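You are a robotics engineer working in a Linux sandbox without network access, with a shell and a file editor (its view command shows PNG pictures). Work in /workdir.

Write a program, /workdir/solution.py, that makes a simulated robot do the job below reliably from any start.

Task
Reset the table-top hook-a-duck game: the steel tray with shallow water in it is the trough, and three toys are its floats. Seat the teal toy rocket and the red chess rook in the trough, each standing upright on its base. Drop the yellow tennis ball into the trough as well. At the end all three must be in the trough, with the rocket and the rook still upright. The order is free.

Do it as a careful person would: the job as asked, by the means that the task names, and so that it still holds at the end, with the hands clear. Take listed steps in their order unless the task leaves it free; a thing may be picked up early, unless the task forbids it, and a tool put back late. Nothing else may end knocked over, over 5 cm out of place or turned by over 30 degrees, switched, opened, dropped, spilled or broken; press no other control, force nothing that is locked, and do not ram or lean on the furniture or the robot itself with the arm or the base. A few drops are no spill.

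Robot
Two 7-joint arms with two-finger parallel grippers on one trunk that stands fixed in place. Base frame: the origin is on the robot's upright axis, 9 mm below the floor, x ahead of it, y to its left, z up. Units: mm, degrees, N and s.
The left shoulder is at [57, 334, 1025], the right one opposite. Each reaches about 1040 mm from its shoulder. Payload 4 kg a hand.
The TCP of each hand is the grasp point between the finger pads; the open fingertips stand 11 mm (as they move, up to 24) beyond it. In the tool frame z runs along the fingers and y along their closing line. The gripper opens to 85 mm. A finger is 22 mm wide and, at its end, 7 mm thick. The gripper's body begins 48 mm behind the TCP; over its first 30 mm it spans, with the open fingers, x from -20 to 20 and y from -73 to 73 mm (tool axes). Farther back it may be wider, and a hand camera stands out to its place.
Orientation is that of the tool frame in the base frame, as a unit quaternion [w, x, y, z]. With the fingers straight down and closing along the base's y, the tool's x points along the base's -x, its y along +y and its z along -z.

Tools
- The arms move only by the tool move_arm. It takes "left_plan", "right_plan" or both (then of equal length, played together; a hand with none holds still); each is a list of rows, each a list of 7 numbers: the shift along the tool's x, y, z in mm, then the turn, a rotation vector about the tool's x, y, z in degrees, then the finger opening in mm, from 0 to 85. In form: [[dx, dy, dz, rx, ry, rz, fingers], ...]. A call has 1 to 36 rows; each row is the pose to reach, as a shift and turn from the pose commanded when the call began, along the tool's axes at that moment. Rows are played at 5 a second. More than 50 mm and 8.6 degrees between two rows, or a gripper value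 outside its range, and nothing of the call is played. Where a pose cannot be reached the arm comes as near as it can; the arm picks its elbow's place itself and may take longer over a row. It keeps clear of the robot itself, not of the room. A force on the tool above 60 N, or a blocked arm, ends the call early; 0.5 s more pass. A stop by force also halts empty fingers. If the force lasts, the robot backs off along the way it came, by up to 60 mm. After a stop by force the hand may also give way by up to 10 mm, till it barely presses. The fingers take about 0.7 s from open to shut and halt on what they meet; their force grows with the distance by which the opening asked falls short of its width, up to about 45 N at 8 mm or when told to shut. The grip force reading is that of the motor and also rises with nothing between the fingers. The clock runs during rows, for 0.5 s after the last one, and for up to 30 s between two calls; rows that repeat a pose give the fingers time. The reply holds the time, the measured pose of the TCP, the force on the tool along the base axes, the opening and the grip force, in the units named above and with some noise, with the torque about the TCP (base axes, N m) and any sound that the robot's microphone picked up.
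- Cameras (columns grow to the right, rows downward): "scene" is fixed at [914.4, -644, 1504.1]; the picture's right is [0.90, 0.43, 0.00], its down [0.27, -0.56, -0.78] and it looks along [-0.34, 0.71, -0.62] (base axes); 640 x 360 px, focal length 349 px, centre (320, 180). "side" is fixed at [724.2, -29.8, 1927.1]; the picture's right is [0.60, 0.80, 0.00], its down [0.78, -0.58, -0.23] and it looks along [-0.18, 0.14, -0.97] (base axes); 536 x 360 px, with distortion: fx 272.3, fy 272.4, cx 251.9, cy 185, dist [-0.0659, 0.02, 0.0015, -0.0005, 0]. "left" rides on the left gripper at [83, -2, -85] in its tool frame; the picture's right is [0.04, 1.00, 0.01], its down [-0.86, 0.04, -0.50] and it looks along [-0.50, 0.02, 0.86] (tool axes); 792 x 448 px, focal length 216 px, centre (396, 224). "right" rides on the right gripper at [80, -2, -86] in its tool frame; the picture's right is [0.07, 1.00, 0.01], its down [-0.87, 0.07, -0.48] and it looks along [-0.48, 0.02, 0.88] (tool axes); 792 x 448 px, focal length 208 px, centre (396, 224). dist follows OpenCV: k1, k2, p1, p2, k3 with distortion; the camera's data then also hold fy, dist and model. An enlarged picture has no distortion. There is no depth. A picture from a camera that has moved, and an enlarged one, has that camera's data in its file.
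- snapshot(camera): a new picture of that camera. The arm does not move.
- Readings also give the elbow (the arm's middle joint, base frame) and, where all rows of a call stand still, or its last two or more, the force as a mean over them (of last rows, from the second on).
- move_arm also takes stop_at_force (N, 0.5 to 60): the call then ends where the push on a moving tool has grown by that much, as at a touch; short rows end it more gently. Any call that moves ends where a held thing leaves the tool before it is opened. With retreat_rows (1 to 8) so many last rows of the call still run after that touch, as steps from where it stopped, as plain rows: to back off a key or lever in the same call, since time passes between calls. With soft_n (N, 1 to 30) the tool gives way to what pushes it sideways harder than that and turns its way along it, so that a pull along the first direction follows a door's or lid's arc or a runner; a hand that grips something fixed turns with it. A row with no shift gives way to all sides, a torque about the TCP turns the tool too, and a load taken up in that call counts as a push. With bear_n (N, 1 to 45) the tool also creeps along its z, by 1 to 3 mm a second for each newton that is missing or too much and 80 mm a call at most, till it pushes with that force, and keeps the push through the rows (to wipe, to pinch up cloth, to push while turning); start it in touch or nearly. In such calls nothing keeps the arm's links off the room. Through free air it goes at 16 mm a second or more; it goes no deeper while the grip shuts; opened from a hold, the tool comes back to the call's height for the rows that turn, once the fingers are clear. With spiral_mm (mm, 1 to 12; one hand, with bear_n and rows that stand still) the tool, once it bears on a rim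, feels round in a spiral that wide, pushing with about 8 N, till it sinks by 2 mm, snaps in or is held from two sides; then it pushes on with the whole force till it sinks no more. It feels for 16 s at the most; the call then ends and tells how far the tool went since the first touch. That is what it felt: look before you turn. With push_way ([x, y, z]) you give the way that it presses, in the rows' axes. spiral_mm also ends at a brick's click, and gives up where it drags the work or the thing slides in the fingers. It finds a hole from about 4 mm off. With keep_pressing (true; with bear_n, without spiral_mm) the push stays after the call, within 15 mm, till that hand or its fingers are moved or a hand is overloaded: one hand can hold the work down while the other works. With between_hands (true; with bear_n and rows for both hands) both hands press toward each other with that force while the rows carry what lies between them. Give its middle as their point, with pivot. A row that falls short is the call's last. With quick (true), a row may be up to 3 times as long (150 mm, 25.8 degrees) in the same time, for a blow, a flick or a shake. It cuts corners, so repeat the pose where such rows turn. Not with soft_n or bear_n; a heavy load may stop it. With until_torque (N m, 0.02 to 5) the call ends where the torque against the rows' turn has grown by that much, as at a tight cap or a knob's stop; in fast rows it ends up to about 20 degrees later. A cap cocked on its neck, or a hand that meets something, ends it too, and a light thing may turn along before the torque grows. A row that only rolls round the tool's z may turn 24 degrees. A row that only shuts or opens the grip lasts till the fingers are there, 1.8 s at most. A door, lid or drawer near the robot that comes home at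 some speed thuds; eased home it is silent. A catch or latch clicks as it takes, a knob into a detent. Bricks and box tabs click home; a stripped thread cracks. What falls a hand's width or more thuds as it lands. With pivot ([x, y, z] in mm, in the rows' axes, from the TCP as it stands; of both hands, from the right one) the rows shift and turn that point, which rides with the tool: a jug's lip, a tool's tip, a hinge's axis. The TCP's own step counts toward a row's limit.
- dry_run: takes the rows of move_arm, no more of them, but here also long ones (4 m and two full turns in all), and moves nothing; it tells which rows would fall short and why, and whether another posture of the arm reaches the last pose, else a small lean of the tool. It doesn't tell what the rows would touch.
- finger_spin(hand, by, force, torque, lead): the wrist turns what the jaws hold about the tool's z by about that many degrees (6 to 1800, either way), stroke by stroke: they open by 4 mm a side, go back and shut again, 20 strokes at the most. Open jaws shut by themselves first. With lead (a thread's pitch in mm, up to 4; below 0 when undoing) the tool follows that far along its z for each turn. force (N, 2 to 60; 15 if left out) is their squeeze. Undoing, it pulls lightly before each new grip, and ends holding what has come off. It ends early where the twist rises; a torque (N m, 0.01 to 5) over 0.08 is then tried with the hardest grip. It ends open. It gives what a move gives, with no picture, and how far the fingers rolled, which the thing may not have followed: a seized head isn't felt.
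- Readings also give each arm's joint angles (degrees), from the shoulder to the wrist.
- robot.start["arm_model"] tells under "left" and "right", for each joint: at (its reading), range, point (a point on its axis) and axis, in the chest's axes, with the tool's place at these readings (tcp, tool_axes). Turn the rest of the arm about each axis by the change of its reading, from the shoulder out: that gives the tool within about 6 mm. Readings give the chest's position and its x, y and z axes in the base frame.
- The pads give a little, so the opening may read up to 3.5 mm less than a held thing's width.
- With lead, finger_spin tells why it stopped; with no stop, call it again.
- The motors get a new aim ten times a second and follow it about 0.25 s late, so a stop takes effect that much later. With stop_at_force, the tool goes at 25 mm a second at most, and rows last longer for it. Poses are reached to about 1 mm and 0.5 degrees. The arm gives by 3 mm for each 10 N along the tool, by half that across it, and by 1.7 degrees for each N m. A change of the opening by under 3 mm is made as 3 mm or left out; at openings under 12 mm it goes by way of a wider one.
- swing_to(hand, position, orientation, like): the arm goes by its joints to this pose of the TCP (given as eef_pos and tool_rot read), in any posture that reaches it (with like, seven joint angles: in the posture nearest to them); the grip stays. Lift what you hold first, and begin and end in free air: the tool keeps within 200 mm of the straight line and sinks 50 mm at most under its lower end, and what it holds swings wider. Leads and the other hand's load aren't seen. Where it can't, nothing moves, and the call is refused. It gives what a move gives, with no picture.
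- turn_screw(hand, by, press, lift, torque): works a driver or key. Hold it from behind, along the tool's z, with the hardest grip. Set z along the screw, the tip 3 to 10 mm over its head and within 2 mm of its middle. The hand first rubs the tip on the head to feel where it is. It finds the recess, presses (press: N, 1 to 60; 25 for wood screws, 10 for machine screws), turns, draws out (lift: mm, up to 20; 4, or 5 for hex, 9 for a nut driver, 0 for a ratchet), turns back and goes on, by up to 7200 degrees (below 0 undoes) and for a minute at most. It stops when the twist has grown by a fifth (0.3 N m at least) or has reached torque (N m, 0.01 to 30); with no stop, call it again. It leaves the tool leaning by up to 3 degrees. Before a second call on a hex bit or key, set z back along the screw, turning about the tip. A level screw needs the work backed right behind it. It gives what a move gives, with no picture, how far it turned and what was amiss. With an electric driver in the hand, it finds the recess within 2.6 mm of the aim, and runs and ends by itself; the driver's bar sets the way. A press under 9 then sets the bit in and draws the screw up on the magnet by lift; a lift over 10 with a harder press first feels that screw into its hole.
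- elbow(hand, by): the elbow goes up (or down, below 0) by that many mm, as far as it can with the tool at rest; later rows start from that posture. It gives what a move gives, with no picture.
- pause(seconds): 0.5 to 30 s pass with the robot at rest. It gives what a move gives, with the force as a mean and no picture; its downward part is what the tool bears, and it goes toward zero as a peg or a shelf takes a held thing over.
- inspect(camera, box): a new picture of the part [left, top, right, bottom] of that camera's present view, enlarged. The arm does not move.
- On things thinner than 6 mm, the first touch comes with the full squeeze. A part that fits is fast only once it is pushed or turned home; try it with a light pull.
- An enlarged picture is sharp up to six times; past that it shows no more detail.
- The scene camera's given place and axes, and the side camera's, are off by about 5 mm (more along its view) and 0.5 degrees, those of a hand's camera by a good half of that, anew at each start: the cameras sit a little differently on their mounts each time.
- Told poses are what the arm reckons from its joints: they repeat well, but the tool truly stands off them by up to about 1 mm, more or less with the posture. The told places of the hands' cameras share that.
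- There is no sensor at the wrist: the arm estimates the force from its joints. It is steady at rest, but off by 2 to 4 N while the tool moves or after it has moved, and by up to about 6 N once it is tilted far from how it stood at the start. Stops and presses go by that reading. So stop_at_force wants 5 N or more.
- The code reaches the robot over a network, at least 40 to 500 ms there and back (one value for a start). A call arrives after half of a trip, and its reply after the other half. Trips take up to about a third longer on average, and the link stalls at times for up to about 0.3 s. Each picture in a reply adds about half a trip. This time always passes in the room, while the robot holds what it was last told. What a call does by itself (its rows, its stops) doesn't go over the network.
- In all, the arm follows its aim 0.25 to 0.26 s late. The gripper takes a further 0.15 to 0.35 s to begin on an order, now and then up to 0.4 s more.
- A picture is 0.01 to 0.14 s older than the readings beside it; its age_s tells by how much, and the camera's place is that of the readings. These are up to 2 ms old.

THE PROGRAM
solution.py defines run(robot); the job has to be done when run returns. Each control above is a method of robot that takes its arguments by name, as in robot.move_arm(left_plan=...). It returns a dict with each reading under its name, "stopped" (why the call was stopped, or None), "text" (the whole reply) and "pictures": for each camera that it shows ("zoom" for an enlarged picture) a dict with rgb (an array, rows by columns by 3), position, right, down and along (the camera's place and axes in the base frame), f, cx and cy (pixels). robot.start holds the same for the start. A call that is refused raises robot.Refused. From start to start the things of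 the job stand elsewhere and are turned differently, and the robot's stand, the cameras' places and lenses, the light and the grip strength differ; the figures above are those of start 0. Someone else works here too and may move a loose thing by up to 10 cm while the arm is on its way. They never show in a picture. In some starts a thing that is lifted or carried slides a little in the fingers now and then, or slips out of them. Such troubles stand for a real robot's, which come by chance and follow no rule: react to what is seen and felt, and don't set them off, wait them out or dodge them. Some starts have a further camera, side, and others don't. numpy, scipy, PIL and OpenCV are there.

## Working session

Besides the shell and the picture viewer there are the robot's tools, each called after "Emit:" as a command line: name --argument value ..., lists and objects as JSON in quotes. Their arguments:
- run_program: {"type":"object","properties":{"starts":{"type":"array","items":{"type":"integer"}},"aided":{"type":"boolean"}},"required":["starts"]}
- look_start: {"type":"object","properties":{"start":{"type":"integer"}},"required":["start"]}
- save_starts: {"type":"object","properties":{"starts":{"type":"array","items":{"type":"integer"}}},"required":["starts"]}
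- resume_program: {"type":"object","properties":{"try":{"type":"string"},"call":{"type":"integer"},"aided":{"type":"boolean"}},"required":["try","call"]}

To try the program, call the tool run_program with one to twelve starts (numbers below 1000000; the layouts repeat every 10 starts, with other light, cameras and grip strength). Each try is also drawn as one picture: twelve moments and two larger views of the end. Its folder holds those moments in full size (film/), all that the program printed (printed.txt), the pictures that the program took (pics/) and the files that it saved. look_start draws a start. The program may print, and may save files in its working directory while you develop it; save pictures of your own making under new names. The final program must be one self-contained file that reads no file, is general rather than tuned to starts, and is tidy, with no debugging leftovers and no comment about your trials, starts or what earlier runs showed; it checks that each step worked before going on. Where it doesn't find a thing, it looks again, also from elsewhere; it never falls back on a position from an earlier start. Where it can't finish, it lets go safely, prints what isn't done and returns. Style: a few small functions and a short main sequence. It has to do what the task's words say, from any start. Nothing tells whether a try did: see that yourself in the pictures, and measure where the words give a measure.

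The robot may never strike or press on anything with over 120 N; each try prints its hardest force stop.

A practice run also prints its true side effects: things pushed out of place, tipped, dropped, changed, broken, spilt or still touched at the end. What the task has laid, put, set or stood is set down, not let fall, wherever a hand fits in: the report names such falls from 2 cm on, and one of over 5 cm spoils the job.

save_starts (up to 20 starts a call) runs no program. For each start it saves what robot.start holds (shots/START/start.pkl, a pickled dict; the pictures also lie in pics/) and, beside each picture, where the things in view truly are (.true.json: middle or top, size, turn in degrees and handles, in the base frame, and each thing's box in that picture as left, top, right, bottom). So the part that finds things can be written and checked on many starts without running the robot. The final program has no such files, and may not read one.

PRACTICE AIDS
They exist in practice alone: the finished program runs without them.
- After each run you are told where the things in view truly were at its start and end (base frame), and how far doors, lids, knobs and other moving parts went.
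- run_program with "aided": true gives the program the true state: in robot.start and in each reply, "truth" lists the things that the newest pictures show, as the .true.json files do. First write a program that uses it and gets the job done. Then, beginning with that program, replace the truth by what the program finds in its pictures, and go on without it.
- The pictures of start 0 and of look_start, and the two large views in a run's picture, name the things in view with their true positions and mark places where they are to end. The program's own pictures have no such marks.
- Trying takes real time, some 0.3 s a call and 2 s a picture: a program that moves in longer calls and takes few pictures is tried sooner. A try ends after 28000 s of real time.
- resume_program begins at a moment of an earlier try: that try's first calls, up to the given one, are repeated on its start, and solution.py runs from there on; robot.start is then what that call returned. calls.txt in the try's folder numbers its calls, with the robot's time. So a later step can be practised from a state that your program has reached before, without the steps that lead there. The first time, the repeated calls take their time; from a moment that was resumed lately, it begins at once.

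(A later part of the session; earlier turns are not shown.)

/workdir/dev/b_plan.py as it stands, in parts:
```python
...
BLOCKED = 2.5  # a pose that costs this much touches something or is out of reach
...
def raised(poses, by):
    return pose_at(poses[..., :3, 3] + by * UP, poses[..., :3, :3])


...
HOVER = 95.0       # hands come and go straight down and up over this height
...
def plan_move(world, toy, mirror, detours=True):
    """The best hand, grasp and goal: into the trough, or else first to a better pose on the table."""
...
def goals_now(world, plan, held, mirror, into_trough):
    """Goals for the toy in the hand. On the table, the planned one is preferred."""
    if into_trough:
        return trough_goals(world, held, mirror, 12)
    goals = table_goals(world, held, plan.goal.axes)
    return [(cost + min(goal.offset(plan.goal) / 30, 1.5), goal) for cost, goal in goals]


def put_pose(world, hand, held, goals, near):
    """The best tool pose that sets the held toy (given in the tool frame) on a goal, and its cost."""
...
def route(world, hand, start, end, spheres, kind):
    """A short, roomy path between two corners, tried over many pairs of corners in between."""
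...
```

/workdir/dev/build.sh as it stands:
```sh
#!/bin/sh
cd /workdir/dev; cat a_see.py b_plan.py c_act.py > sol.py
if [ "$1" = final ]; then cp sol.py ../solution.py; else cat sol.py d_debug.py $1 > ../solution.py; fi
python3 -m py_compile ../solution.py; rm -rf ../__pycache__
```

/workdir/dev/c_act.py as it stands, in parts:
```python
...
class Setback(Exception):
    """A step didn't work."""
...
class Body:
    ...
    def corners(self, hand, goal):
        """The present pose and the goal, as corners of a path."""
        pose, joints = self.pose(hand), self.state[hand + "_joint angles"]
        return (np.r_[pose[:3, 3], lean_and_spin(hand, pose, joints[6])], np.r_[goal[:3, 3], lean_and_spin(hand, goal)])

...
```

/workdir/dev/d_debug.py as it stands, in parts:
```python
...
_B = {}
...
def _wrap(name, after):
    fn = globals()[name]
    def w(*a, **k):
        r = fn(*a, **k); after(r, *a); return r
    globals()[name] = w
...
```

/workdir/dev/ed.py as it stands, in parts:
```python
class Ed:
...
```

```bash
cd /workdir/dev; cat b_plan.py
```

```text
# ---------------------------------------------------------------- the arm

UPPER_ARM, FOREARM, WRIST_TO_TCP, FULL_REACH = 421.0, 314.0, 309.5, 722.0
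BLOCKED = 2.5  # a pose that costs this much touches something or is out of reach


def pose_at(places, axes):
    """4 x 4 poses from places and axes."""
    shape = np.broadcast_shapes(np.shape(places)[:-1], np.shape(axes)[:-2])
    poses = np.tile(np.eye(4), (*shape, 1, 1))
    poses[..., :3, :3], poses[..., :3, 3] = axes, places
    return poses


def raised(poses, by):
    return pose_at(poses[..., :3, 3] + by * UP, poses[..., :3, :3])


def pointing(yaw, tilt):
    """Tool axes with the camera toward the yaw and the fingers tilted that way from straight down."""
    yaw, tilt = np.broadcast_arrays(yaw, tilt)
    return turn("xyz", np.c_[np.full(yaw.size, 180), -tilt.ravel(), yaw.ravel()]).reshape(*yaw.shape, 3, 3)


def shoulder(hand):
    return np.array([57.0, 334.0 * SIDES[hand], 1025.0])


def wrist_offset(hand, poses):
    return poses[..., :3, 3] - WRIST_TO_TCP * poses[..., :3, 2] - shoulder(hand)


def unit(vectors):
    return vectors / (np.linalg.norm(vectors, axis=-1, keepdims=True) + 1e-9)


def angle(a, b):
    return np.degrees(np.arccos(np.clip((unit(a) * unit(b)).sum(-1), -1, 1)))


def beyond(value, easy, limit):
    """A cost that is 0 up to an easy value and 1 at the limit."""
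    return np.maximum((value - easy) / (limit - easy), 0) ** 2


def hand_spheres(opening):
    """Spheres (x, y, z, radius) that cover the fingers, gripper, camera and wrist, in the tool frame."""
    y = opening / 2
    tip = np.sqrt(57.15 ** 2 - (y - 4.9) ** 2) - 32
    knuckle, crank = np.array([y + 24, tip - 52]), np.array([55 + y / 6, -63 - .56 * y])
    finger = [(x, y + 3.5, tip - back, 4.5) for x in (2, 7) for back in (4, 13, 22, 31)]
    finger += [(5, y + 11, tip - 42, 9), (14, y + 8, tip - 45, 6.5), (13, y / 2 + 10, tip / 2 - 61, 8)]
    finger += [(6, *(knuckle + t * (crank - knuckle)), 8.5) for t in (0, .33, .67, 1)]
    body = [(0, side, -72, 22) for side in (-22, 0, 22)] + [(66, side, -160, 27) for side in (-26, 26)]
    body += [(0, 0, z, 51) for z in range(-120, -311, -38)] + [(88, 0, -98, 26)]
    return np.concatenate([np.multiply(finger, [a, b, 1, 1]) for a in (1, -1) for b in (1, -1)] + [body])


def placed(poses, spheres):
    middles = spheres[:, :3] @ np.swapaxes(poses[..., :3, :3], -1, -2) + poses[..., None, :3, 3]
    return np.concatenate([middles, np.broadcast_to(spheres[:, 3:], (*middles.shape[:-1], 1))], axis=-1)


def arm_posture(hand, poses):
    """With the elbow up: how strained the joints are, and spheres that cover the arm."""
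    wrist = wrist_offset(hand, poses)
    reach, way = np.linalg.norm(wrist, axis=-1, keepdims=True), unit(wrist)
    along = np.minimum((reach ** 2 + UPPER_ARM ** 2 - FOREARM ** 2) / (2 * reach), UPPER_ARM - 1)
    elbow = along * way + np.sqrt(UPPER_ARM ** 2 - along ** 2) * unit(UP - way * way[..., 2:])
    forearm = wrist - elbow
    hinge, bend = np.cross(forearm, poses[..., :3, 2]), angle(forearm, poses[..., :3, 2])
    elbow_out = (elbow * unit(wrist * [1, 1, 0])).sum(-1)
    strain = (.3 * beyond(reach[..., 0], 690, FULL_REACH) + beyond(reach[..., 0], FULL_REACH, 729)
              + beyond(bend, 104, 113) + .5 * beyond(bend, 28, 8) + .3 * beyond(elbow_out, 70, 0)
              + beyond(angle(hinge, np.cross(elbow, forearm)), 80, 140)
              + beyond(angle(hinge, -poses[..., :3, 1]), 115, 150))
    middles = [elbow * t for t in (.7, .85)] + [elbow + forearm * t for t in np.linspace(0, .85, 6)]
    return strain, np.insert(np.stack(middles, -2) + shoulder(hand), 3, 55, axis=-1)


def lean_and_spin(hand, pose, last_joint=0.0):
    """The tool's orientation as three angles that can be blended without overwinding the wrist."""
    lean = unit(np.cross(-UP, pose[:3, 2])) * angle(-UP, pose[:3, 2])
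    x, y, _ = Rotation.from_rotvec(-lean, degrees=True).apply(pose[:3, 0].copy())
    wrist = wrist_offset(hand, pose)
    near = np.degrees(np.arctan2(wrist[1], wrist[0])) - SIDES[hand] * last_joint
    return np.r_[lean[:2], near + (np.degrees(np.arctan2(y, x)) - near + 180) % 360 - 180]


def path_through(hand, corners, steps=10):
    """Poses along straight legs between corners (place, lean, spin), drawn in to stay within reach."""
    points = np.concatenate([np.linspace(a, b, steps + 1)[1:] for a, b in zip(corners, corners[1:])])
    leans = Rotation.from_rotvec(points[:, 3:] * [1, 1, 0], degrees=True).as_matrix()
    poses = pose_at(points[:, :3], leans @ pointing(points[:, 5], 0))
    wrist = wrist_offset(hand, poses[:-1])
    room = np.sqrt(np.maximum(FULL_REACH ** 2 - wrist[:, 2] ** 2, 1))
    poses[:-1, :2, 3] -= unit(wrist[:, :2]) * np.maximum(np.hypot(*wrist.T[:2]) - room, 0)[:, None]
    return poses


# ---------------------------------------------------------------- planning

HOVER = 95.0       # hands come and go straight down and up over this height
LIFTS = (0, 30, HOVER)
RELEASE = 12.0     # the fingers open by this much to let go
FLOOR = 3.0        # thickness of the trough's floor
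MARGINS = (14, 0)  # of a tall thing only a part may have shown: it counts as this much wider, if there is room
BALL_DROPS = (0, 7, 14)  # the ball may fall this far where the knuckles don't fit between the walls
PITCHES = np.r_[-110:-50:10, -50:60:5, 60:111:10]
YAWS = np.arange(-180, 180, 7.5)
BERTHS = {ROOK: (.56, -.52), ROCKET: (.44, .36), BALL: (-.43, 0)}  # in half lengths and half widths


def signed_distances(heights, margin):
    """For cubes of 4 mm over the map, how far they are from the clutter; below 0 inside it."""
    disc = cv2.getStructuringElement(cv2.MORPH_ELLIPSE, [2 * int(margin / MAP_CELL) + 1] * 2)
    heights = np.maximum(heights, cv2.dilate((heights + 1.5 * margin) * (heights > 85), disc))[::2, ::2]
    levels = np.arange(0, 520, 4, dtype=np.float32)
    gaps = np.full((len(levels), *heights.shape), 999, np.float32)
    for i, level in enumerate(levels[levels < heights.max()]):
        solid = heights > level
        beside = np.float32(ndimage.distance_transform_edt(~solid, sampling=4) ** 2)
        for layer, above in zip(gaps[i:], levels):
            np.minimum(layer, np.sqrt(beside + above ** 2), out=layer)
        gaps[i, solid] = 4 - np.minimum(ndimage.distance_transform_edt(solid, sampling=4), heights - level)[solid]
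    return np.moveaxis(np.float16(gaps), 0, -1)


class World:
    """What is known of the table: its height, the clutter, the trough and the toys."""

    def __init__(self, table, heights, trough, toys, old=None):
        self.table, self.trough, self.toys = table, trough, toys
        self.last_seen = {**old.last_seen, **toys} if old else dict(toys)
        self.set_down = old.set_down if old else set()
        level = np.argwhere(ndimage.binary_opening(abs(heights) < 5, iterations=2))
        top = cv2.fillConvexPoly(np.zeros(MAP_SHAPE, np.uint8), cv2.convexHull(np.int32(level[:, ::-1])), 1)
        self.inland = MAP_CELL * (ndimage.distance_transform_edt(top) - ndimage.distance_transform_edt(1 - top))
        heights = np.where(heights > 8, heights, 0)
        heights[trough.surrounds(np.dstack([MAP_CELLS, heights]), 16)] = 0
        for toy in toys.values():
            for *middle, _, radius in toy.spheres():
                heights[np.linalg.norm(MAP_CELLS - middle, axis=-1) < radius + 12] = 0
        self.heights, self.failed_grasps = heights, []
        self.gap_maps = [signed_distances(heights, margin) for margin in MARGINS]
        self.gaps = self.gap_maps[0]

    def other_toys(self, kind):
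        return np.concatenate([t.spheres() for k, t in self.toys.items() if k is not kind] + [NO_SPHERES])

    def from_edge(self, points):
        """How far the points lie inside the table's edge."""
        cells = np.clip(np.int32((points[..., :2] - MAP_CORNER) / MAP_CELL), 0, np.array(MAP_SHAPE) - 1)
        return self.inland[cells[..., 0], cells[..., 1]]

    def clutter_gap(self, points):
        cell = np.round((points - np.r_[MAP_CORNER, self.table]) / 4).astype(int)
        inside = np.clip(cell, 0, np.array(self.gaps.shape) - 1)
        gaps = self.gaps[tuple(np.moveaxis(inside, -1, 0))]
        return np.copysign(np.hypot(gaps, 4 * np.linalg.norm(cell - inside, axis=-1)), gaps)

    def crowding(self, spheres, kind, floor=True):
        """0 where the spheres have ample room and 1 where they touch anything but this kind of toy."""
        points, radii = spheres[..., :3], spheres[..., 3]
        height = points[..., 2] - self.table
        ample = np.clip(.3 * height, 10, 50)
        gap = self.trough.distance(points)
        for *middle, radius in self.other_toys(kind):
            gap = np.minimum(gap, np.linalg.norm(points - middle, axis=-1) - radius)
        clutter = beyond(self.clutter_gap(points) - radii, ample, 0) * np.clip(height / 50, .7, 2)
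        if kind in self.toys and self.toys[kind].bottom < self.table - 10:
            height = height + (self.table - self.toys[kind].bottom) * (self.from_edge(points) < -radii - 10)
        ground = floor * beyond(height - radii, .3 * radii + 1.2, .15 * radii - 1.2)
        return np.max([clutter, 1.5 * beyond(gap - radii, 9, 0), ground], axis=(0, -1))

    def cost(self, hand, poses, spheres, kind, lifts=(0,)):
        """How tight or strained each pose is, at the worst of these heights over it. Infinite if blocked."""
        worst = np.zeros(poses.shape[:-2])
        for lift in lifts:
            strain, arm = arm_posture(hand, raised(poses, lift))
            open_ = np.maximum(worst, strain) < BLOCKED
            body = np.concatenate([placed(raised(poses[open_], lift), spheres), arm[open_]], axis=-2)
            strain[open_] += self.crowding(body, kind)
            worst = np.maximum(worst, strain)
        return np.where(worst < BLOCKED, worst, np.inf)

    def is_done(self, kind):
        toy = self.toys.get(kind)
        if toy is None or not self.trough.holds(toy):
            return False
        return kind is BALL or (kind in self.set_down and toy.lean < 8 and toy.bottom < self.table + FLOOR + 16)


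@dataclass
class Plan:
    cost: float
    put_cost: float  # of setting the toy down, with the best hand and grasp for that alone
    hand: str
    grasp: tuple  # index into grasps(toy)
    goal: Toy


def grasps(toy):
    """Tool poses that close across the toy's axis, by pitch to it and yaw round it; clear of what it lies on."""
    axes = toy.axes @ pointing(YAWS, PITCHES[:, None])
    point = toy.middle + toy.axes[:, 2] * (0 if toy.cramped else toy.kind.grip_at * toy.height)
    poses = pose_at(point - toy.kind.grip_depth * axes[..., 2], axes)
    if toy.lean < 30:
        return poses
    hand = placed(poses, hand_spheres(toy.width))
    return raised(poses, np.clip(toy.bottom + 2.5 - (hand[..., 2] - hand[..., 3]).min(-1), 0, 9)[..., None])


def releasing_hand(toy):
    return hand_spheres(min(85.0, toy.width + RELEASE))


def pick_costs(world, hand, toy):
    """For each grasp, the cost of taking the toy. Grasps like one that has failed cost more."""
    poses = grasps(toy)
    costs = world.cost(hand, poses, hand_spheres(toy.opening), toy.kind, LIFTS)
    costs += (PITCHES[:, None] / 200) ** 2 + .3 * toy.cramped
    for failed in world.failed_grasps:
        if np.linalg.norm(failed[:3, 3] - toy.middle) < 45:
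            costs += beyond(angle(poses[..., :3, 1], failed[:3, 1]), 30, 0)
    return costs


def trough_goals(world, toy, mirror, count):
    """The roomiest places for the upright toy near its berth in the trough, with their costs."""
    trough = world.trough
    berths = {kind: np.multiply(BERTHS[kind], mirror) * trough.half for kind in KINDS}
    spots = berths[toy.kind] + np.array(list(itertools.product(range(-120, 121, 4), repeat=2)))
    spots = spots[np.all(abs(spots) < trough.half - toy.radius, axis=1)]
    places = (trough.rim + spots @ turn("z", trough.yaw).T[:2]) * [1, 1, 0] + (world.table + FLOOR) * UP
    spheres = placed(pose_at(places, np.eye(3)), toy.resting(0 * UP, np.eye(3)).spheres())
    costs = world.crowding(spheres, toy.kind, floor=False) + np.linalg.norm(spots - berths[toy.kind], axis=1) / 200
    for kind, other in world.toys.items():
        if kind is not toy.kind and not trough.holds(other):
            costs += beyond(np.linalg.norm(spots - berths[kind], axis=1) - toy.radius - other.radius, 8, -2)
    return [(costs[i] + drop / 60, toy.resting(places[i] + drop * UP, np.eye(3)))
            for i in np.argsort(costs)[:count] for drop in (BALL_DROPS if toy.kind is BALL else [0])]


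def table_goals(world, toy, axes):
    """Free places for the toy on the table, between the hands, with their costs."""
    places = np.array([(x, y, world.table) for x in range(520, 800, 30) for y in range(-270, 280, 30)])
    room = np.minimum(world.clutter_gap(places + 6 * UP), world.trough.distance(places))
    for *middle, radius in world.other_toys(toy.kind):
        room = np.minimum(room, np.linalg.norm(places - middle, axis=1) - radius)
    costs = (beyond(world.from_edge(places), 75, 40) + beyond(room, 90, toy.height / 2)
             + 9 * world.trough.surrounds(places) + np.linalg.norm(places[:, :2] - [600, 0], axis=1) / 800)
    return [(costs[i], toy.resting(places[i], axes)) for i in np.argsort(costs)[:12]]


def put_costs(world, hand, goals):
    """For each goal and each grasp, the cost of setting the toy down there."""
    toy = goals[0][1]
    costs = np.array([extra + world.cost(hand, grasps(goal), releasing_hand(toy), toy.kind, LIFTS)
                      for extra, goal in goals]) + (PITCHES[:, None] / 120) ** 2
    free = (1, 2) if toy.kind is BALL else (2,) if toy.lean < 1 else ()
    return np.broadcast_to(costs.min(free, keepdims=True), costs.shape)


def plan_move(world, toy, mirror, detours=True):
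    """The best hand, grasp and goal: into the trough, or else first to a better pose on the table."""
    def picks(pose):
        return np.array([pick_costs(world, hand, pose) for hand in SIDES])[:, None]

    def puts(goals):
        return np.array([put_costs(world, hand, goals) for hand in SIDES])

    def best(goals, costs):
        hand, goal, *grasp = np.unravel_index(costs.argmin(), costs.shape)
        return Plan(costs.min(), to_berths.min(), list(SIDES)[hand], tuple(grasp), goals[goal][1])

    berths = trough_goals(world, toy, mirror, 5)
    from_here, to_berths = picks(toy), puts(berths)
    plans, toll = [best(berths, from_here + to_berths)], 1.7 if toy.kind is BALL else .7
    if detours and plans[0].cost > from_here.min() + to_berths.min() + toll:
        stands = [(cost + (picks(goal) + to_berths).min(), goal) for cost, goal in table_goals(world, toy, np.eye(3))]
        plans.append(best(stands, from_here + puts(stands) + toll))
        if toy.lean > 30:
            head_to_robot = turn("z", 180 - np.degrees(np.arctan2(toy.axes[1, 2], toy.axes[0, 2])))
            beds, onward = table_goals(world, toy, head_to_robot @ toy.axes), min(cost for cost, _ in stands)
            plans.append(best(beds, from_here + puts(beds) + onward + 2.5 * toll))
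    return min(plans, key=lambda plan: plan.cost)


def safest_move(world, toy, mirror):
    """The best plan with the widest margins that allow one, or None."""
    for gaps in world.gap_maps:
        world.gaps = gaps
        plan = plan_move(world, replace(toy, cramped=False), mirror)
        if plan.cost > plan.put_cost + 1.2:
            plan = min(plan, plan_move(world, replace(toy, cramped=True), mirror), key=lambda p: p.cost)
        if plan.cost < np.inf and plan.put_cost < 2 * BLOCKED:
            return plan
    return None


def choose_mirror(world):
    """Which way round the three berths are easiest to fill."""
    def total(mirror):
        ahead, cost = copy.copy(world), 0.0
        for kind in [k for k in KINDS if k in world.toys]:
            plan = plan_move(ahead, world.toys[kind], mirror, detours=False)
            ahead.toys = {**ahead.toys, kind: plan.goal}
            cost += min(plan.cost, BLOCKED + plan.put_cost, 3 * BLOCKED)
        return cost

    return min(itertools.product((1, -1), repeat=2), key=total)


def goals_now(world, plan, held, mirror, into_trough):
    """Goals for the toy in the hand. On the table, the planned one is preferred."""
    if into_trough:
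        return trough_goals(world, held, mirror, 12)
    goals = table_goals(world, held, plan.goal.axes)
    return [(cost + min(goal.offset(plan.goal) / 30, 1.5), goal) for cost, goal in goals]


def put_pose(world, hand, held, goals, near):
    """The best tool pose that sets the held toy (given in the tool frame) on a goal, and its cost."""
    if held.kind is BALL:
        axes = pointing(YAWS, PITCHES[:, None]).reshape(-1, 3, 3)
    else:
        spins = np.arange(0, 360, 3) if goals[0][1].lean < 1 else np.arange(-30, 31, 3)
        axes = turn("z", spins[:, None]) @ goals[0][1].axes @ held.axes.T
    poses = np.array([pose_at(goal.middle - axes @ held.middle, axes) for _, goal in goals])
    costs = world.cost(hand, poses, releasing_hand(held), held.kind, LIFTS)
    costs += np.array([[extra] for extra, _ in goals]) + (angle(axes[..., 2], -UP) / 120) ** 2
    best = np.unravel_index((costs + angle(axes[..., 0], near[:3, 0]) / 2000).argmin(), costs.shape)
    return poses[best], costs[best]


def route(world, hand, start, end, spheres, kind):
    """A short, roomy path between two corners, tried over many pairs of corners in between."""
    dice, length = np.random.default_rng(0), np.linalg.norm(end[:3] - start[:3])
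    options = [[start, (2 * start + end) / 3, (start + 2 * end) / 3, end]]
    for _ in range(400):
        ends, wide = np.array([start, end]), dice.uniform() ** 2
        ends[:, 2] = np.maximum(ends[:, 2], world.table + dice.uniform(140, 470))
        ends[:, :2] += dice.normal(0, 130 * wide, (2, 2))
        ends[:, 3:] = start[3:] + np.outer(np.sort(dice.beta(.4, .4, 2)), end[3:] - start[3:])
        options.append([start, *ends, end])
    paths = np.array([path_through(hand, corners) for corners in options])
    places = np.insert(paths[..., :3, 3], 0, start[:3], axis=1)
    detour = np.linalg.norm(np.diff(places, axis=1), axis=-1).sum(1) - length
    costs = np.concatenate([world.cost(hand, some, spheres, kind) for some in np.array_split(paths, 10)])
    best = np.argmin(costs.max(1) + 2 * costs.mean(1) + detour / 1500)
    return paths[best], costs[best].max()
```

```bash
cd /workdir/dev; cat c_act.py; cat d_debug.py; cat ed.py
```

```text
# ---------------------------------------------------------------- moving and looking

SURVEY_HEIGHT = 1210.0
# x, y, yaw and tilt of the left hand; the right one mirrors them. The last is where a hand waits.
SURVEY = [(620, 520, -45, 40), (560, 380, 20, 18), (690, 350, -15, 24), (660, 190, -40, 35), (590, 30, -25, 22),
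          (420, -90, 10, 45), (510, 140, 20, 22), (500, 270, -65, 42), (440, 540, -45, 35)]
SURVEY_SHIFTS = [(0, 0, 0, 0), (-25, -60, 15, -6)]  # each round looks from other places than the one before
EASY_POSTURE = [-35, 15, 0, 70, -20, 90, 70]
SQUEEZE = 8.0  # a full grip that doesn't snap shut behind a toy that slips


class Setback(Exception):
    """A step didn't work."""


class NoWay(Setback):
    """As things stand, a toy can't be moved safely."""


def survey_pose(hand, stop=SURVEY[-1]):
    x, y, yaw, tilt = stop
    return pose_at([x, y * SIDES[hand], SURVEY_HEIGHT], pointing(yaw * SIDES[hand], tilt))


def timed(path, step):
    """The path as one pose a row, at most this many mm apart, starting and ending gently."""
    places, turns = path[:, :3, 3], Rotation.from_matrix(path[:, :3, :3])
    rows = np.maximum(np.linalg.norm(np.diff(places, axis=0), axis=1) / step,
                      np.degrees((turns[:-1].inv() * turns[1:]).magnitude()) / 7)
    marks = np.r_[0, np.cumsum(rows + 1e-6)]
    count = int(marks[-1]) + 3
    pace = np.minimum(np.minimum(np.arange(1, count + 1), np.arange(count, 0, -1)), 3)
    at = np.minimum(np.cumsum(pace) / pace.sum() * marks[-1], marks[-1])
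    return pose_at(np.transpose([np.interp(at, marks, c) for c in places.T]), Slerp(marks, turns)(at).as_matrix())


class Body:
    """The robot, with its latest readings and its cameras' mounting errors."""

    def __init__(self, robot):
        self.robot, self.state, self.mounts = robot, dict(robot.start), {}
        self.cameras = {name: View(name, picture) for name, picture in robot.start["pictures"].items()}
        self.first = {hand: self.pose(hand) for hand in SIDES}
        self.openings, self.survey_shifts = dict.fromkeys(SIDES, 85.0), itertools.cycle(SURVEY_SHIFTS)

    def call(self, tool, **arguments):
        try:
            return getattr(self.robot, tool)(**arguments)
        except self.robot.Refused as refusal:
            raise Setback(f"{tool} was refused: {refusal}") from refusal

    def pose(self, hand):
        w, x, y, z = self.state[hand + "_tool_rot"]
        return pose_at(self.state[hand + "_eef_pos"], Rotation.from_quat([x, y, z, w]).as_matrix())

    def corners(self, hand, goal):
        """The present pose and the goal, as corners of a path."""
        pose, joints = self.pose(hand), self.state[hand + "_joint angles"]
        return (np.r_[pose[:3, 3], lean_and_spin(hand, pose, joints[6])], np.r_[goal[:3, 3], lean_and_spin(hand, goal)])

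    def is_at(self, hand, goal, within=5):
        pose = self.pose(hand)
        return np.linalg.norm(pose[:3, 3] - goal[:3, 3]) < within and angle(pose[:3, :3].T, goal[:3, :3].T).max() < 3

    def width(self, hand):
        return min(self.state[hand + "_width"], 85.0)

    def follow(self, hand, path, step=40, **stops):
        """Move through the poses. Returns why the move was stopped, or None."""
        poses = timed(np.array([self.pose(hand), *path]), step)
        for part in np.array_split(poses, -(-len(poses) // 36)):
            steps = np.linalg.inv(self.pose(hand)) @ part
            rows = np.c_[steps[:, :3, 3], Rotation.from_matrix(steps[:, :3, :3]).as_rotvec(degrees=True)]
            plan = {hand + "_plan": np.insert(rows, 6, self.openings[hand], 1).tolist()}
            self.state.update(self.call("move_arm", **plan, **stops))
            if self.state["stopped"]:
                break
        return self.state["stopped"]

    def fingers(self, hand, opening):
        opening = min(float(opening), 85.0)
        if opening != self.openings[hand]:
            self.openings[hand] = opening
            self.state.update(self.call("move_arm", **{hand + "_plan": [[0, 0, 0, 0, 0, 0, opening]] * 3}))

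    def camera_now(self, name):
        view = copy.copy(self.cameras[name])
        if name in SIDES:
            moved = self.pose(name) @ np.linalg.inv(self.first[name])
            view.place, view.axes = moved[:3, :3] @ view.place + moved[:3, 3], view.axes @ moved[:3, :3].T
        return view

    def enlarge(self, name, box):
        view = View(name, self.call("inspect", camera=name, box=[int(b) for b in box])["pictures"]["zoom"])
        view.correct(self.mounts.get(name, np.zeros(6)))
        return view

    def look_ahead(self, hand):
        """All that a hand's camera sees past the fingertips."""
        camera = self.camera_now(hand)
        bottom = camera.project((self.pose(hand) @ [11, 0, 11, 1])[:3])[1] - 8
        half = bottom * camera.size[0] / camera.size[1] / 2
        return self.enlarge(hand, [camera.size[0] / 2 - half, 0, camera.size[0] / 2 + half, bottom])

    def look_with(self, name, point, radius):
        camera = self.camera_now(name)
        pixels = camera.project(point + BALL.parts[0] * [radius, radius, 2 * radius])
        return self.enlarge(name, np.clip([pixels.min(0) - 12, pixels.max(0) + 12], 0, camera.size).ravel())

    def look_at(self, point, radius):
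        """Enlarged pictures of a place from every camera that faces it."""
        return [self.look_with(name, point, radius) for name in self.cameras if self.camera_now(name).sees(point)]

    def blockers(self, world, kind=None):
        """Spheres over the arms, and over the toys of all other kinds."""
        poses = {hand: self.pose(hand) for hand in SIDES}
        hands = [placed(poses[hand], hand_spheres(self.width(hand))) for hand in SIDES]
        return np.concatenate([world.other_toys(kind), *hands, *(arm_posture(*item)[1] for item in poses.items())])


def travel(body, world, hand, goal, held=None):
    """Take the hand to a pose along a clear path."""
    spheres = np.r_[hand_spheres(body.width(hand)), held.spheres() + [0, 0, 0, 4] if held else NO_SPHERES]
    path, cost = route(world, hand, *body.corners(hand, goal), spheres, held and held.kind)
    if cost > BLOCKED:
        raise Setback(f"no clear path for the {hand} hand")
    stopped = body.follow(hand, path, 30 if held else 40)
    if stopped or not body.is_at(hand, goal, 12):
        raise Setback(f"the {hand} hand didn't arrive ({stopped or 'out of reach'})")


def clear_view(body, world, hand, opening, *poses):
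    """Take the fingers out of the camera's way if they have room here and at these poses; else to this opening."""
    wide_open = placed(np.array([body.pose(hand), *poses]), hand_spheres(85))
    body.fingers(hand, 85 if world.crowding(wide_open, None).max() < 1.2 else opening)


def park(body, world, hand):
    """Bring an empty hand to where it waits, and unwind the arm there if need be."""
    goal = survey_pose(hand)
    if world is None:
        body.follow(hand, path_through(hand, body.corners(hand, goal)))
    elif not body.is_at(hand, goal, 15):
        travel(body, world, hand, goal)
    body.fingers(hand, 85)
    if abs(body.state[hand + "_joint angles"][2]) > 50 or not body.is_at(hand, goal, 15):
        x, y, z, w = Rotation.from_matrix(goal[:3, :3]).as_quat()
        body.state.update(body.call("swing_to", hand=hand, position=goal[:3, 3].tolist(), orientation=[w, x, y, z],
                                    like=EASY_POSTURE))


def rise(body, hand, height):
    """Go straight up to this height, giving way toward the shoulder only where the reach ends."""
    pose = body.pose(hand)
    if pose[2, 3] < height - 3:
        path = path_through(hand, body.corners(hand, raised(pose, 1.1 * (height - pose[2, 3]))), 11)
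        body.follow(hand, path[:-1], 18)


# ---------------------------------------------------------------- getting to know the table

def settled(toy):
    """A toy that seems to lean a little on a level surface stands upright."""
    if toy.lean > 12 and toy.kind is not BALL:
        return toy
    return replace(toy, axes=turn("z", np.degrees(np.arctan2(toy.axes[1, 0], toy.axes[0, 0]))))


def survey_views(body, world, shift):
    for hand in SIDES:
        park(body, world, hand)
    views = [v for v in body.look_at(np.array([750.0, 30.0, 750.0]), 400) if v.camera not in SIDES]
    for hand in SIDES:
        for stop in [np.add(stop, shift) for stop in SURVEY[:-1]] + SURVEY[-1:]:
            body.follow(hand, path_through(hand, body.corners(hand, survey_pose(hand, stop))))
            views.append(body.look_ahead(hand))
    return views


def rough_table(views):
    """The table's height, from a toy that stands on it."""
    for kind in (BALL, ROOK):
        if toy := find_toy(views, kind, colour_lumps(views, kind, 600, 940)):
            return toy.bottom - 3
    raise Setback("no toy is in sight")


def understand(views, old):
    """The world that the pictures show. The old one, if any, lends its table height and sizes."""
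    table = old.table if old else rough_table(views)
    trough = follow_trough(views, old.trough) if old else find_trough(views, table)
    if trough.match < GOOD_RIM:
        raise Setback("the trough isn't in sight")
    toys = {}
    for kind in KINDS:
        places = colour_lumps(views, kind, table - (60 if old else 10), table + 120)
        if toy := find_toy(views, kind, places, old and old.last_seen.get(kind), trough):
            toys[kind] = settled(toy)
    if not old:
        table = np.median([table] + [toy.bottom for kind, toy in toys.items() if kind is not BALL])
    return World(table, height_map(views, table), trough, toys, old)


def survey(body, old=None):
    """Look the table over with both hands; if something is missing, look again from other places."""
    views, world = [], None
    for shift in itertools.islice(body.survey_shifts, 2):
        views += survey_views(body, old, shift)
        body.mounts = body.mounts or mounting_errors(views)
        try:
            world = understand(views, old)
            if len(world.toys) == len(KINDS):
                break
        except Setback as setback:
            print("Looking over the table:", setback)
    if world is None:
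        raise Setback("the trough and the toys weren't found")
    return world


def recheck_trough(body, world):
    """Look at the trough again. Returns by how much its corners have moved."""
    old, views = world.trough, body.look_at(world.trough.rim, 190)
    new = follow_trough(views, old, body.blockers(world))
    if new.match < GOOD_RIM / 2:
        raise Setback("the trough can't be made out")
    world.trough = new
    shift = np.linalg.norm(world.trough.outline()[0] - old.outline()[0], axis=-1).max()
    for kind, toy in world.toys.items():
        if shift > 4 and old.holds(toy):
            middle = world.trough.rim + turn("z", world.trough.yaw) @ old.local(toy.middle)
            world.toys[kind] = replace(toy, middle=middle)
    return shift


def recheck_toy(body, world, kind):
    """Look at a toy again, then farther round it if it isn't there. Returns by how much it has moved."""
    blockers, old = body.blockers(world, kind), world.toys.pop(kind)
    inside, views = world.trough.holds(old), body.look_at(old.middle, 80)
    toy = Outlines(views, old, world.trough, blockers).fit(old, tilt=True, resize=.2, tries=500)
    if toy.match < (GOOD_MATCH if inside else .86) or toy.offset(old) > 10:
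        if inside and kind is not BALL:
            raise Setback(f"the {kind.name} can't be made out in the trough from here")
        views += body.look_at(old.middle, 260)
        places = colour_lumps(views, kind, world.table - 10, world.table + 120, cells_near(old.middle, 150))
        toy = find_toy(views, kind, [old.middle, *places], old, world.trough, blockers)
    if toy is None:
        raise Setback(f"the {kind.name} isn't near where it was")
    world.toys[kind] = world.last_seen[kind] = settled(toy)
    return world.toys[kind].offset(old)


def in_hand(body, world, hand, held):
    """How the toy now sits in the tool frame. Between the pads it can only slide, and pivot about their line."""
    to_room = np.linalg.inv(body.pose(hand))

    def slid(x):
        x = np.r_[x, 0]
        return replace(held, middle=held.middle + [x[0], 0, x[1]], axes=turn("y", x[2]) @ held.axes).seen_from(to_room)

    toy = held.seen_from(to_room)
    outlines = Outlines(body.look_at(toy.middle, 75), toy, world.trough, body.blockers(world, toy.kind))
    for steps in ([4.0, 4.0], [4.0, 4.0, 12.0]):
        fitted = outlines.best(slid, np.array(steps))
        if fitted.match > GOOD_MATCH and outlines.overlaps(fitted).mean() > outlines.overlaps(toy).mean() + .04:
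            toy = fitted
    return toy.seen_from(body.pose(hand))


# ---------------------------------------------------------------- moving a toy

def approach(body, world, kind, mirror):
    """Bring a hand over the toy, following it if it has moved. Returns the plan that holds, and the toy."""
    for _ in range(4):
        plan = safest_move(world, world.toys[kind], mirror)
        if plan is None:
            raise NoWay("there is no safe way to move it")
        toy = replace(world.toys[kind], cramped=plan.goal.cramped)
        hover = raised(grasps(toy)[plan.grasp], HOVER)
        park(body, world, "left" if plan.hand == "right" else "right")
        clear_view(body, world, plan.hand, toy.opening, hover)
        travel(body, world, plan.hand, hover)
        if recheck_toy(body, world, kind) < 8:
            return plan, replace(world.toys[kind], axes=toy.axes, cramped=toy.cramped)
    raise Setback(f"the {kind.name} keeps moving")


def pick_up(body, world, plan, toy):
    """Grip the toy under the hand and lift it. Returns the toy in the tool frame."""
    hand, grasp = plan.hand, grasps(toy)[plan.grasp]
    body.fingers(hand, toy.opening)
    body.follow(hand, [raised(grasp, HOVER - 10)], 5)
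    body.follow(hand, [grasp], 5, stop_at_force=9)
    if not body.is_at(hand, grasp, 8):
        raise Setback(f"the hand didn't get down round the {toy.kind.name}")
    outlines = Outlines([body.look_with(hand, toy.middle, 75)], toy, world.trough, body.blockers(world, toy.kind))
    if outlines.overlaps(toy, spill=0).sum() < (.65 if toy.lean < 30 else .35):
        raise Setback(f"the {toy.kind.name} isn't between the fingers")
    held = toy.seen_from(body.pose(hand))
    body.fingers(hand, 0)
    if not .4 * toy.width < body.width(hand) < 2 * toy.radius + 8:
        raise Setback(f"the fingers missed the {toy.kind.name}")
    if body.width(hand) > 21:
        body.fingers(hand, body.width(hand) - SQUEEZE)
    world.set_down.discard(toy.kind)
    rise(body, hand, max(grasp[2, 3], world.table + 40) + HOVER)
    return replace(held, middle=held.middle * [1, 0, 1])


def still_holds(body, hand):
    """Whether something is between the fingers. If it doesn't seem so, they shut to make sure."""
    if body.width(hand) < body.openings[hand] + 2.5:
        body.fingers(hand, 0)
    return body.width(hand) >= body.openings[hand] + 2.5


def check_grip(body, hand, held):
    if not still_holds(body, hand):
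        raise Setback(f"the {held.kind.name} slipped out")


def lower(body, world, hand, pose, held):
    """Lower the held toy till it rests, or to the height from which the ball is to drop."""
    drop = held.seen_from(np.linalg.inv(pose)).bottom > world.table + FLOOR + 4
    stopped = body.follow(hand, [raised(pose, HOVER - 10), raised(pose, 12)], 5, stop_at_force=9)
    stopped = stopped or body.follow(hand, [raised(pose, 0 if drop else -14)], 2, stop_at_force=6)
    check_grip(body, hand, held)
    if body.pose(hand)[2, 3] > pose[2, 3] + 8 or not (stopped or drop):
        raise Setback(f"the {held.kind.name} didn't come to rest where it should")


def bring(body, world, plan, held, mirror, into_trough):
    """Carry the toy over its goal, look again, and lower it."""
    hand = plan.hand
    for looks in range(5):
        check_grip(body, hand, held)
        pose, cost = put_pose(world, hand, held, goals_now(world, plan, held, mirror, into_trough), body.pose(hand))
        if cost > 2 * BLOCKED:
            raise Setback(f"there is no room to set the {held.kind.name} down")
        here, hover = body.pose(hand), raised(pose, HOVER)
        near = np.linalg.norm(hover[:3, 3] - here[:3, 3]) < 20 and angle(hover[2, :3], here[2, :3]) < 8
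        travel(body, world, hand, hover, held=held)
        check_grip(body, hand, held)
        if looks and near:
            lower(body, world, hand, pose, held)
            world.toys[held.kind] = held.seen_from(np.linalg.inv(body.pose(hand)))
            world.set_down.add(held.kind)
            return
        recheck_trough(body, world)
        held = in_hand(body, world, hand, held)
    raise Setback(f"the {held.kind.name} won't line up over its place")


def let_go(body, world, hand, opening):
    body.fingers(hand, opening)
    rise(body, hand, world.table + 150)
    clear_view(body, world, hand, opening)


def put_down(body, world, plan, held, mirror):
    """Set the toy down as planned or, failing that twice, on the table; then let go and back off."""
    hand, kind = plan.hand, held.kind
    for attempt in range(4):
        try:
            bring(body, world, plan, held, mirror, attempt < 2 and world.trough.holds(plan.goal))
            break
        except Setback as setback:
            print(f"Putting the {kind.name} down:", setback)
            world.toys.pop(kind, None)
            if not still_holds(body, hand):
                break
            rise(body, hand, world.table + 140)
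    else:
        pose = body.pose(hand)
        body.follow(hand, [raised(pose, world.table + 15 - pose[2, 3])], 4, stop_at_force=6)
    let_go(body, world, hand, body.width(hand) + RELEASE)


def move_toy(body, world, kind, mirror):
    """Pick the toy up, put it down, and see what has become of it and of those in the trough."""
    plan, toy = approach(body, world, kind, mirror)
    try:
        held = pick_up(body, world, plan, toy)
    except Setback as setback:
        print(f"Picking the {kind.name} up:", setback)
        world.failed_grasps.append(grasps(toy)[plan.grasp])
        let_go(body, world, plan.hand, toy.opening)
    else:
        put_down(body, world, plan, held, mirror)
    recheck_trough(body, world)
    for other in [k for k, t in world.toys.items() if k is kind or world.trough.holds(t)]:
        recheck_toy(body, world, other)


def reset_game(body, world):
    """Move toys till all three are seen in the trough, or nothing more can be done. Lost ones come first."""
    mirror, order, tries = choose_mirror(world), list(KINDS), dict.fromkeys(KINDS, 12)
    while waiting := [kind for kind in order if not world.is_done(kind) and tries[kind] > 0]:
        kind = min(waiting, key=lambda k: k in world.toys)
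        tries[kind] -= 1
        try:
            if kind in world.toys:
                move_toy(body, world, kind, mirror)
            else:
                world = survey(body, world)
                tries[kind] -= 0 if kind in world.toys else 5
        except NoWay as no_way:
            print(f"Putting off the {kind.name}:", no_way)
            order.sort(key=lambda k: (k is BALL, k is kind))
            tries[kind] -= 3
            if tries[kind] > 0:
                del world.toys[kind]
        except Setback as setback:
            print(f"Moving the {kind.name}:", setback)
    return world


def run(robot):
    body, world = Body(robot), None
    try:
        for hand in SIDES:
            rise(body, hand, SURVEY_HEIGHT - 40)
        world = reset_game(body, survey(body))
        for hand in SIDES:
            park(body, world, hand)
    except Setback as setback:
        print("Stopping:", setback)
    missing = [kind.name for kind in KINDS if not (world and world.is_done(kind))]
    print("Not done: " + ", ".join(missing) if missing else "Done: all three toys are in the trough.")


# ======== dev logging wrapper
import pickle, time
np.set_printoptions(precision=1, suppress=True, linewidth=250)
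_B = {}
def _log(*a):
    print(f"[{_B['b'].state.get('time', 0):.0f} #{_B['r'].n}]" if 'b' in _B else '', *a, file=open('log.txt', 'a'))
def _f(x):
    if isinstance(x, Toy): return f"{x.kind.name}{x.middle} lean {x.lean:.0f} head {np.degrees(np.arctan2(x.axes[1,2],x.axes[0,2])):.0f} d{2*x.radius:.0f} h{x.height:.0f} m{x.match:.2f}"
    if isinstance(x, Trough): return f"trough{x.rim} yaw {x.yaw:.1f} {2*x.half} m{x.match:.2f}"
    if isinstance(x, Plan): return f"{x.hand} cost {x.cost:.2f} pitch {PITCHES[x.grasp[0]]} yaw {YAWS[x.grasp[1]]} goal {x.goal.middle} lean {x.goal.lean:.0f}"
    if isinstance(x, World): return f"table {x.table:.1f} {_f(x.trough)} " + ' | '.join(map(_f, x.toys.values()))
    return str(x)
def _wrap(name, after):
    fn = globals()[name]
    def w(*a, **k):
        r = fn(*a, **k); after(r, *a); return r
    globals()[name] = w
def _dump(name, o): pickle.dump(o, open(f"{name}_{_B['r'].n}.pkl", 'wb'))
def _vd(v): return dict(camera=v.camera, png=cv2.imencode('.png', v.rgb)[1], f=v.f, centre=v.centre, told=v.told, place=v.place, axes=v.axes)
def _td(t): return t and dict(kind=t.kind.name, middle=t.middle, axes=t.axes, radius=t.radius, height=t.height)
def _trd(t): return (t.rim, t.yaw, t.half, t.depth)
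def _wd(w): return dict(table=w.table, heights=w.heights, inland=np.float32(w.inland), trough=_trd(w.trough), toys=[_td(t) for t in w.toys.values()])
def _und(r, views, old):
    _log('world', _f(r)); _dump('views', [_vd(v) for v in views]); _dump('world', _wd(r))
    cv2.imwrite(f"heights_{_B['r'].n}.png", cv2.applyColorMap(np.uint8(np.clip(r.heights / 350, 0, 1) ** .7 * 255), cv2.COLORMAP_TURBO)[::-1, ::-1])
def _tr(kind):
    return ' TRUE ' + str([(t['centre'], t.get('tilt')) for t in _B['r'].truth if kind in t['name'] and 'holder' not in t['name'] and 'centre' in t]) if _B['r'].truth else ''
_wrap('understand', _und)
_wrap('plan_move', lambda r, w, t, m: w is _B.get('w') and (_log('plan', t.kind.name, _f(r)), _dump('plan', (_wd(w), m))))
_wrap('recheck_trough', lambda r, b, w: _log(f'recheck {r:.1f}', _f(w.trough), _tr('steel')))
_wrap('recheck_toy', lambda r, b, w, k: _log(f'recheck {r:.1f}', _f(w.toys[k]), _tr(k.name)))
_wrap('find_toy', lambda r, v, k, places, known=None, tr=None, bl=NO_SPHERES: known and (_log('find', _f(r)), _dump('find', ([_vd(x) for x in v], places, None, bl, _td(known), _trd(tr)))))
_wrap('in_hand', lambda r, b, w, h, held: _log('in_hand', 'same' if r.offset(held) < .01 else f'CHANGED {r.middle - held.middle} {angle(r.axes[:, 2], held.axes[:, 2]):.1f}', _f(r.seen_from(np.linalg.inv(b.pose(h)))), _tr(r.kind.name)))
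_wrap('put_pose', lambda r, w, h, *a: _log(f'put {r[1]:.2f}', r[0][:3, 3], lean_and_spin(h, r[0])))
_wrap('route', lambda r, w, h, *a: _log(f'  route {r[1]:.2f} top {r[0][:, 2, 3].max() - w.table:.0f}'))
_wrap('follow_trough', lambda r, v, old, bl=NO_SPHERES: _dump('follow', ([_vd(x) for x in v], _trd(old), bl)))
_move_toy = move_toy
def move_toy(body, world, *a):
    _B['w'] = world; return _move_toy(body, world, *a)
class _R:
    def __init__(s, r): s.r, s.n, s.truth, s.start, s.Refused = r, 0, None, r.start, r.Refused
    def __getattr__(s, name):
        def call(**k):
            s.n += 1; o = getattr(s.r, name)(**k); s.truth = o.pop('truth', None)
            if name in ('move_arm', 'swing_to'):
                h = k.get('hand') or ('left' if 'left_plan' in k else 'right')
                extra = {a: b for a, b in o.items() if a not in s.start and 'allow' not in a}
                _log('   mv' if name == 'move_arm' else '   swing', h, o[h + '_eef_pos'], 'w', o[h + '_width'], 'F', o[h + '_ft_force'], 'J', [round(j) for j in o[h + '_joint angles']], 'STOP ' + str(o['stopped']) if o['stopped'] else '', ('EXTRA ' + str(extra)) if extra else '')
            return o
        return call
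_Body = Body
def Body(r):
    _B['b'] = _Body(r); return _B['b']
_run = run
def run(robot):
    t = time.time(); _B['r'] = _R(robot); _run(_B['r']); _log('real', time.time() - t)
class Ed:
    def __init__(s,p): s.p='/workdir/dev/'+p; s.s=open(s.p).read()
    def __call__(s,a,b):
        assert s.s.count(a)==1,(s.s.count(a),a)
        s.s=s.s.replace(a,b); open(s.p,'w').write(s.s)
    def fn(s,name,new):
        i=s.s.index('def '+name+'('); j=s.s.find('\n\n\n',i); j=len(s.s)-1 if j<0 else j
        s.s=s.s[:i]+new.strip('\n')+s.s[j:]; open(s.p,'w').write(s.s)
```

```bash
cd /workdir/dev; cat > /tmp/e1.py <<'EOF'
import sys; sys.path.insert(0,'/workdir/dev')
from ed import Ed
b=Ed('b_plan.py')
b('''    def other_toys(self, kind):
''','''    def by_margin(self):
        """This world with each of the margins round the clutter, the widest first."""
        for gaps in self.gap_maps:
            padded = copy.copy(self)
            padded.gaps = gaps
            yield padded

    def other_toys(self, kind):
''')
b('''    for gaps in world.gap_maps:
        world.gaps = gaps
        plan = plan_move(world, replace(toy, cramped=False), mirror)
        if plan.cost > plan.put_cost + 1.2:
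            plan = min(plan, plan_move(world, replace(toy, cramped=True), mirror), key=lambda p: p.cost)
''','''    for padded in world.by_margin():
        plan = plan_move(padded, replace(toy, cramped=False), mirror)
        if plan.cost > plan.put_cost + 1.2:
            plan = min(plan, plan_move(padded, replace(toy, cramped=True), mirror), key=lambda p: p.cost)
''')
c=Ed('c_act.py')
c('''    path, cost = route(world, hand, *body.corners(hand, goal), spheres, held and held.kind)
    if cost > BLOCKED:
        raise Setback(f"no clear path for the {hand} hand")
''','''    for padded in world.by_margin():
        path, cost = route(padded, hand, *body.corners(hand, goal), spheres, held and held.kind)
        if cost < BLOCKED:
            break
    else:
        raise Setback(f"no clear path for the {hand} hand")
''')
c('''def bring(body, world, plan, held, mirror, into_trough):
''','''def safest_put(world, plan, held, mirror, into_trough, near):
    """The tool pose that sets the held toy down, with the widest margins that allow one."""
    for padded in world.by_margin():
        pose, cost = put_pose(padded, plan.hand, held, goals_now(padded, plan, held, mirror, into_trough), near)
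        if cost < 2 * BLOCKED:
            return pose
    raise Setback(f"there is no room to set the {held.kind.name} down")


def bring(body, world, plan, held, mirror, into_trough):
''')
c('''        pose, cost = put_pose(world, hand, held, goals_now(world, plan, held, mirror, into_trough), body.pose(hand))
        if cost > 2 * BLOCKED:
            raise Setback(f"there is no room to set the {held.kind.name} down")
        here, hover = body.pose(hand), raised(pose, HOVER)
''','''        here = body.pose(hand)
        pose = safest_put(world, plan, held, mirror, into_trough, here)
        hover = raised(pose, HOVER)
''')
d=Ed('d_debug.py')
d('''_wrap('plan_move', lambda r, w, t, m: w is _B.get('w') and (_log''','''_wrap('safest_move', lambda r, w, t, m: w is _B.get('w') and (_log''')
EOF
python3 /tmp/e1.py && ./build.sh && cat t_syn.py
```

```text
from ld import *
import sol,time
class FB(Body):
    def __init__(s):
        s.p={h:survey_pose(h) for h in SIDES}; s.openings=dict.fromkeys(SIDES,85.); s.w=0; s.state={h+'_joint angles':[0]*7 for h in SIDES}
    def pose(s,h): return s.p[h].copy()
    def width(s,h): return max(s.openings[h],s.w)
    def follow(s,h,path,step=40,**k):
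        s.p[h]=path[-1]
        if k.get('stop_at_force')==6 and step==2 and not s.drop: s.p[h]=raised(path[-1],14); return 'touch'
    def fingers(s,h,o): s.openings[h]=min(o,85)
def pick(b,w,pl,t):
    g=grasps(t)[pl.grasp]; b.p[pl.hand]=g; b.w=t.width; b.fingers(pl.hand,t.width-8); rise(b,pl.hand,g[2,3]+HOVER)
    L.append(f'{t.kind.name[:3]}:{pl.hand[0]}{pl.cost:.1f}/{PITCHES[pl.grasp[0]]}{"c"*t.cramped}{"b"*(w.gaps is w.gap_maps[1])}'); return t.seen_from(g)
_l=sol.lower
def low(b,w,h,p,held):
    b.drop=held.seen_from(np.linalg.inv(p)).bottom>w.table+FLOOR+4; _l(b,w,h,p,held)
_r=sol.route
def rt(*a):
    r=_r(*a); R.append(r[1]); return r
def rck(b,w,k): w.last_seen[k]=w.toys[k]=settled(w.toys[k]); return 0
def sv(b,w): w.toys={**w.last_seen}; w.gaps=w.gap_maps[0]; return w
sol.pick_up=pick; sol.lower=low; sol.route=rt; sol.recheck_toy=rck; sol.recheck_trough=lambda b,w:0; sol.in_hand=lambda b,w,h,t:t; sol.survey=sv; sol.print=lambda *a:L.append('!'+' '.join(map(str,a)))
def make(seed):
    rng=np.random.default_rng(seed); d=pk(f'W/s{80+seed%10}.pkl'); H=d['heights'].copy(); toys={K[t['kind']]:mktoy(t) for t in d['toys']}; tr=Trough(*d['trough'])
    b=toys[BALL].middle; H[(MAP_CELLS[...,0]<b[0]-60)&(abs(MAP_CELLS[...,1]-b[1]-150)<380)&(H>70)]=0
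    sh=np.array([rng.integers(-12,13),rng.integers(-30,31)])*2; H=ndimage.shift(H,sh,order=0); inl=ndimage.shift(d['inland'],sh,order=0,mode='nearest'); dz=rng.uniform(640,820)-d['table']
    w=mkworld({**d,'heights':H,'inland':inl,'table':d['table']+dz}); toys[BALL].middle+=np.r_[2*sh,dz]; b=toys[BALL].middle
    def spot(ok):
        for _ in range(9999):
            p=np.array([rng.uniform(520,880),b[1]+rng.uniform(-200,520),w.table+20])
            if ok(p): return p
    p=spot(lambda p:p[0]<830 and w.from_edge(p)>80 and w.clutter_gap(p+[0,0,20])>100); tr.rim=np.r_[p[:2],tr.rim[2]+dz]; tr.yaw=rng.uniform(0,180); far=lambda p,q,r:np.hypot(*(p-q)[:2])>r
    done=[b]
    for k in (ROOK,ROCKET):
        p=spot(lambda p:w.from_edge(p)>25 and w.clutter_gap(p)>50 and not tr.surrounds(p,45) and all(far(p,q,110) for q in done)); toys[k].middle=np.r_[p[:2],toys[k].middle[2]+dz]; done.append(p)
    for i in range(rng.integers(2,4)):
        p=spot(lambda p:w.from_edge(p)>30 and far(p,tr.rim,185) and far(p,b,150) and all(far(p,q,115) for q in done))
        H[cells_near(p,rng.uniform(35,48))]=rng.choice([140,170,200,305])
    w=mkworld({**d,'heights':H,'inland':inl,'table':w.table}); w.trough=tr; w.toys=toys; w.last_seen=dict(toys); return w
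if __name__=='__main__':
  for seed in eval(sys.argv[1]):
    w=make(seed); L=[]; R=[0]; b=FB(); w=sol.reset_game(b,w)
    try:
        for h in SIDES: park(b,w,h)
    except Setback as s: L.append('!PARK')
    print(seed,'OK ' if all(map(w.is_done,KINDS)) else 'BAD',f'route {max(R):.1f}',' '.join(dict.fromkeys(L))[:230],flush=True)
```

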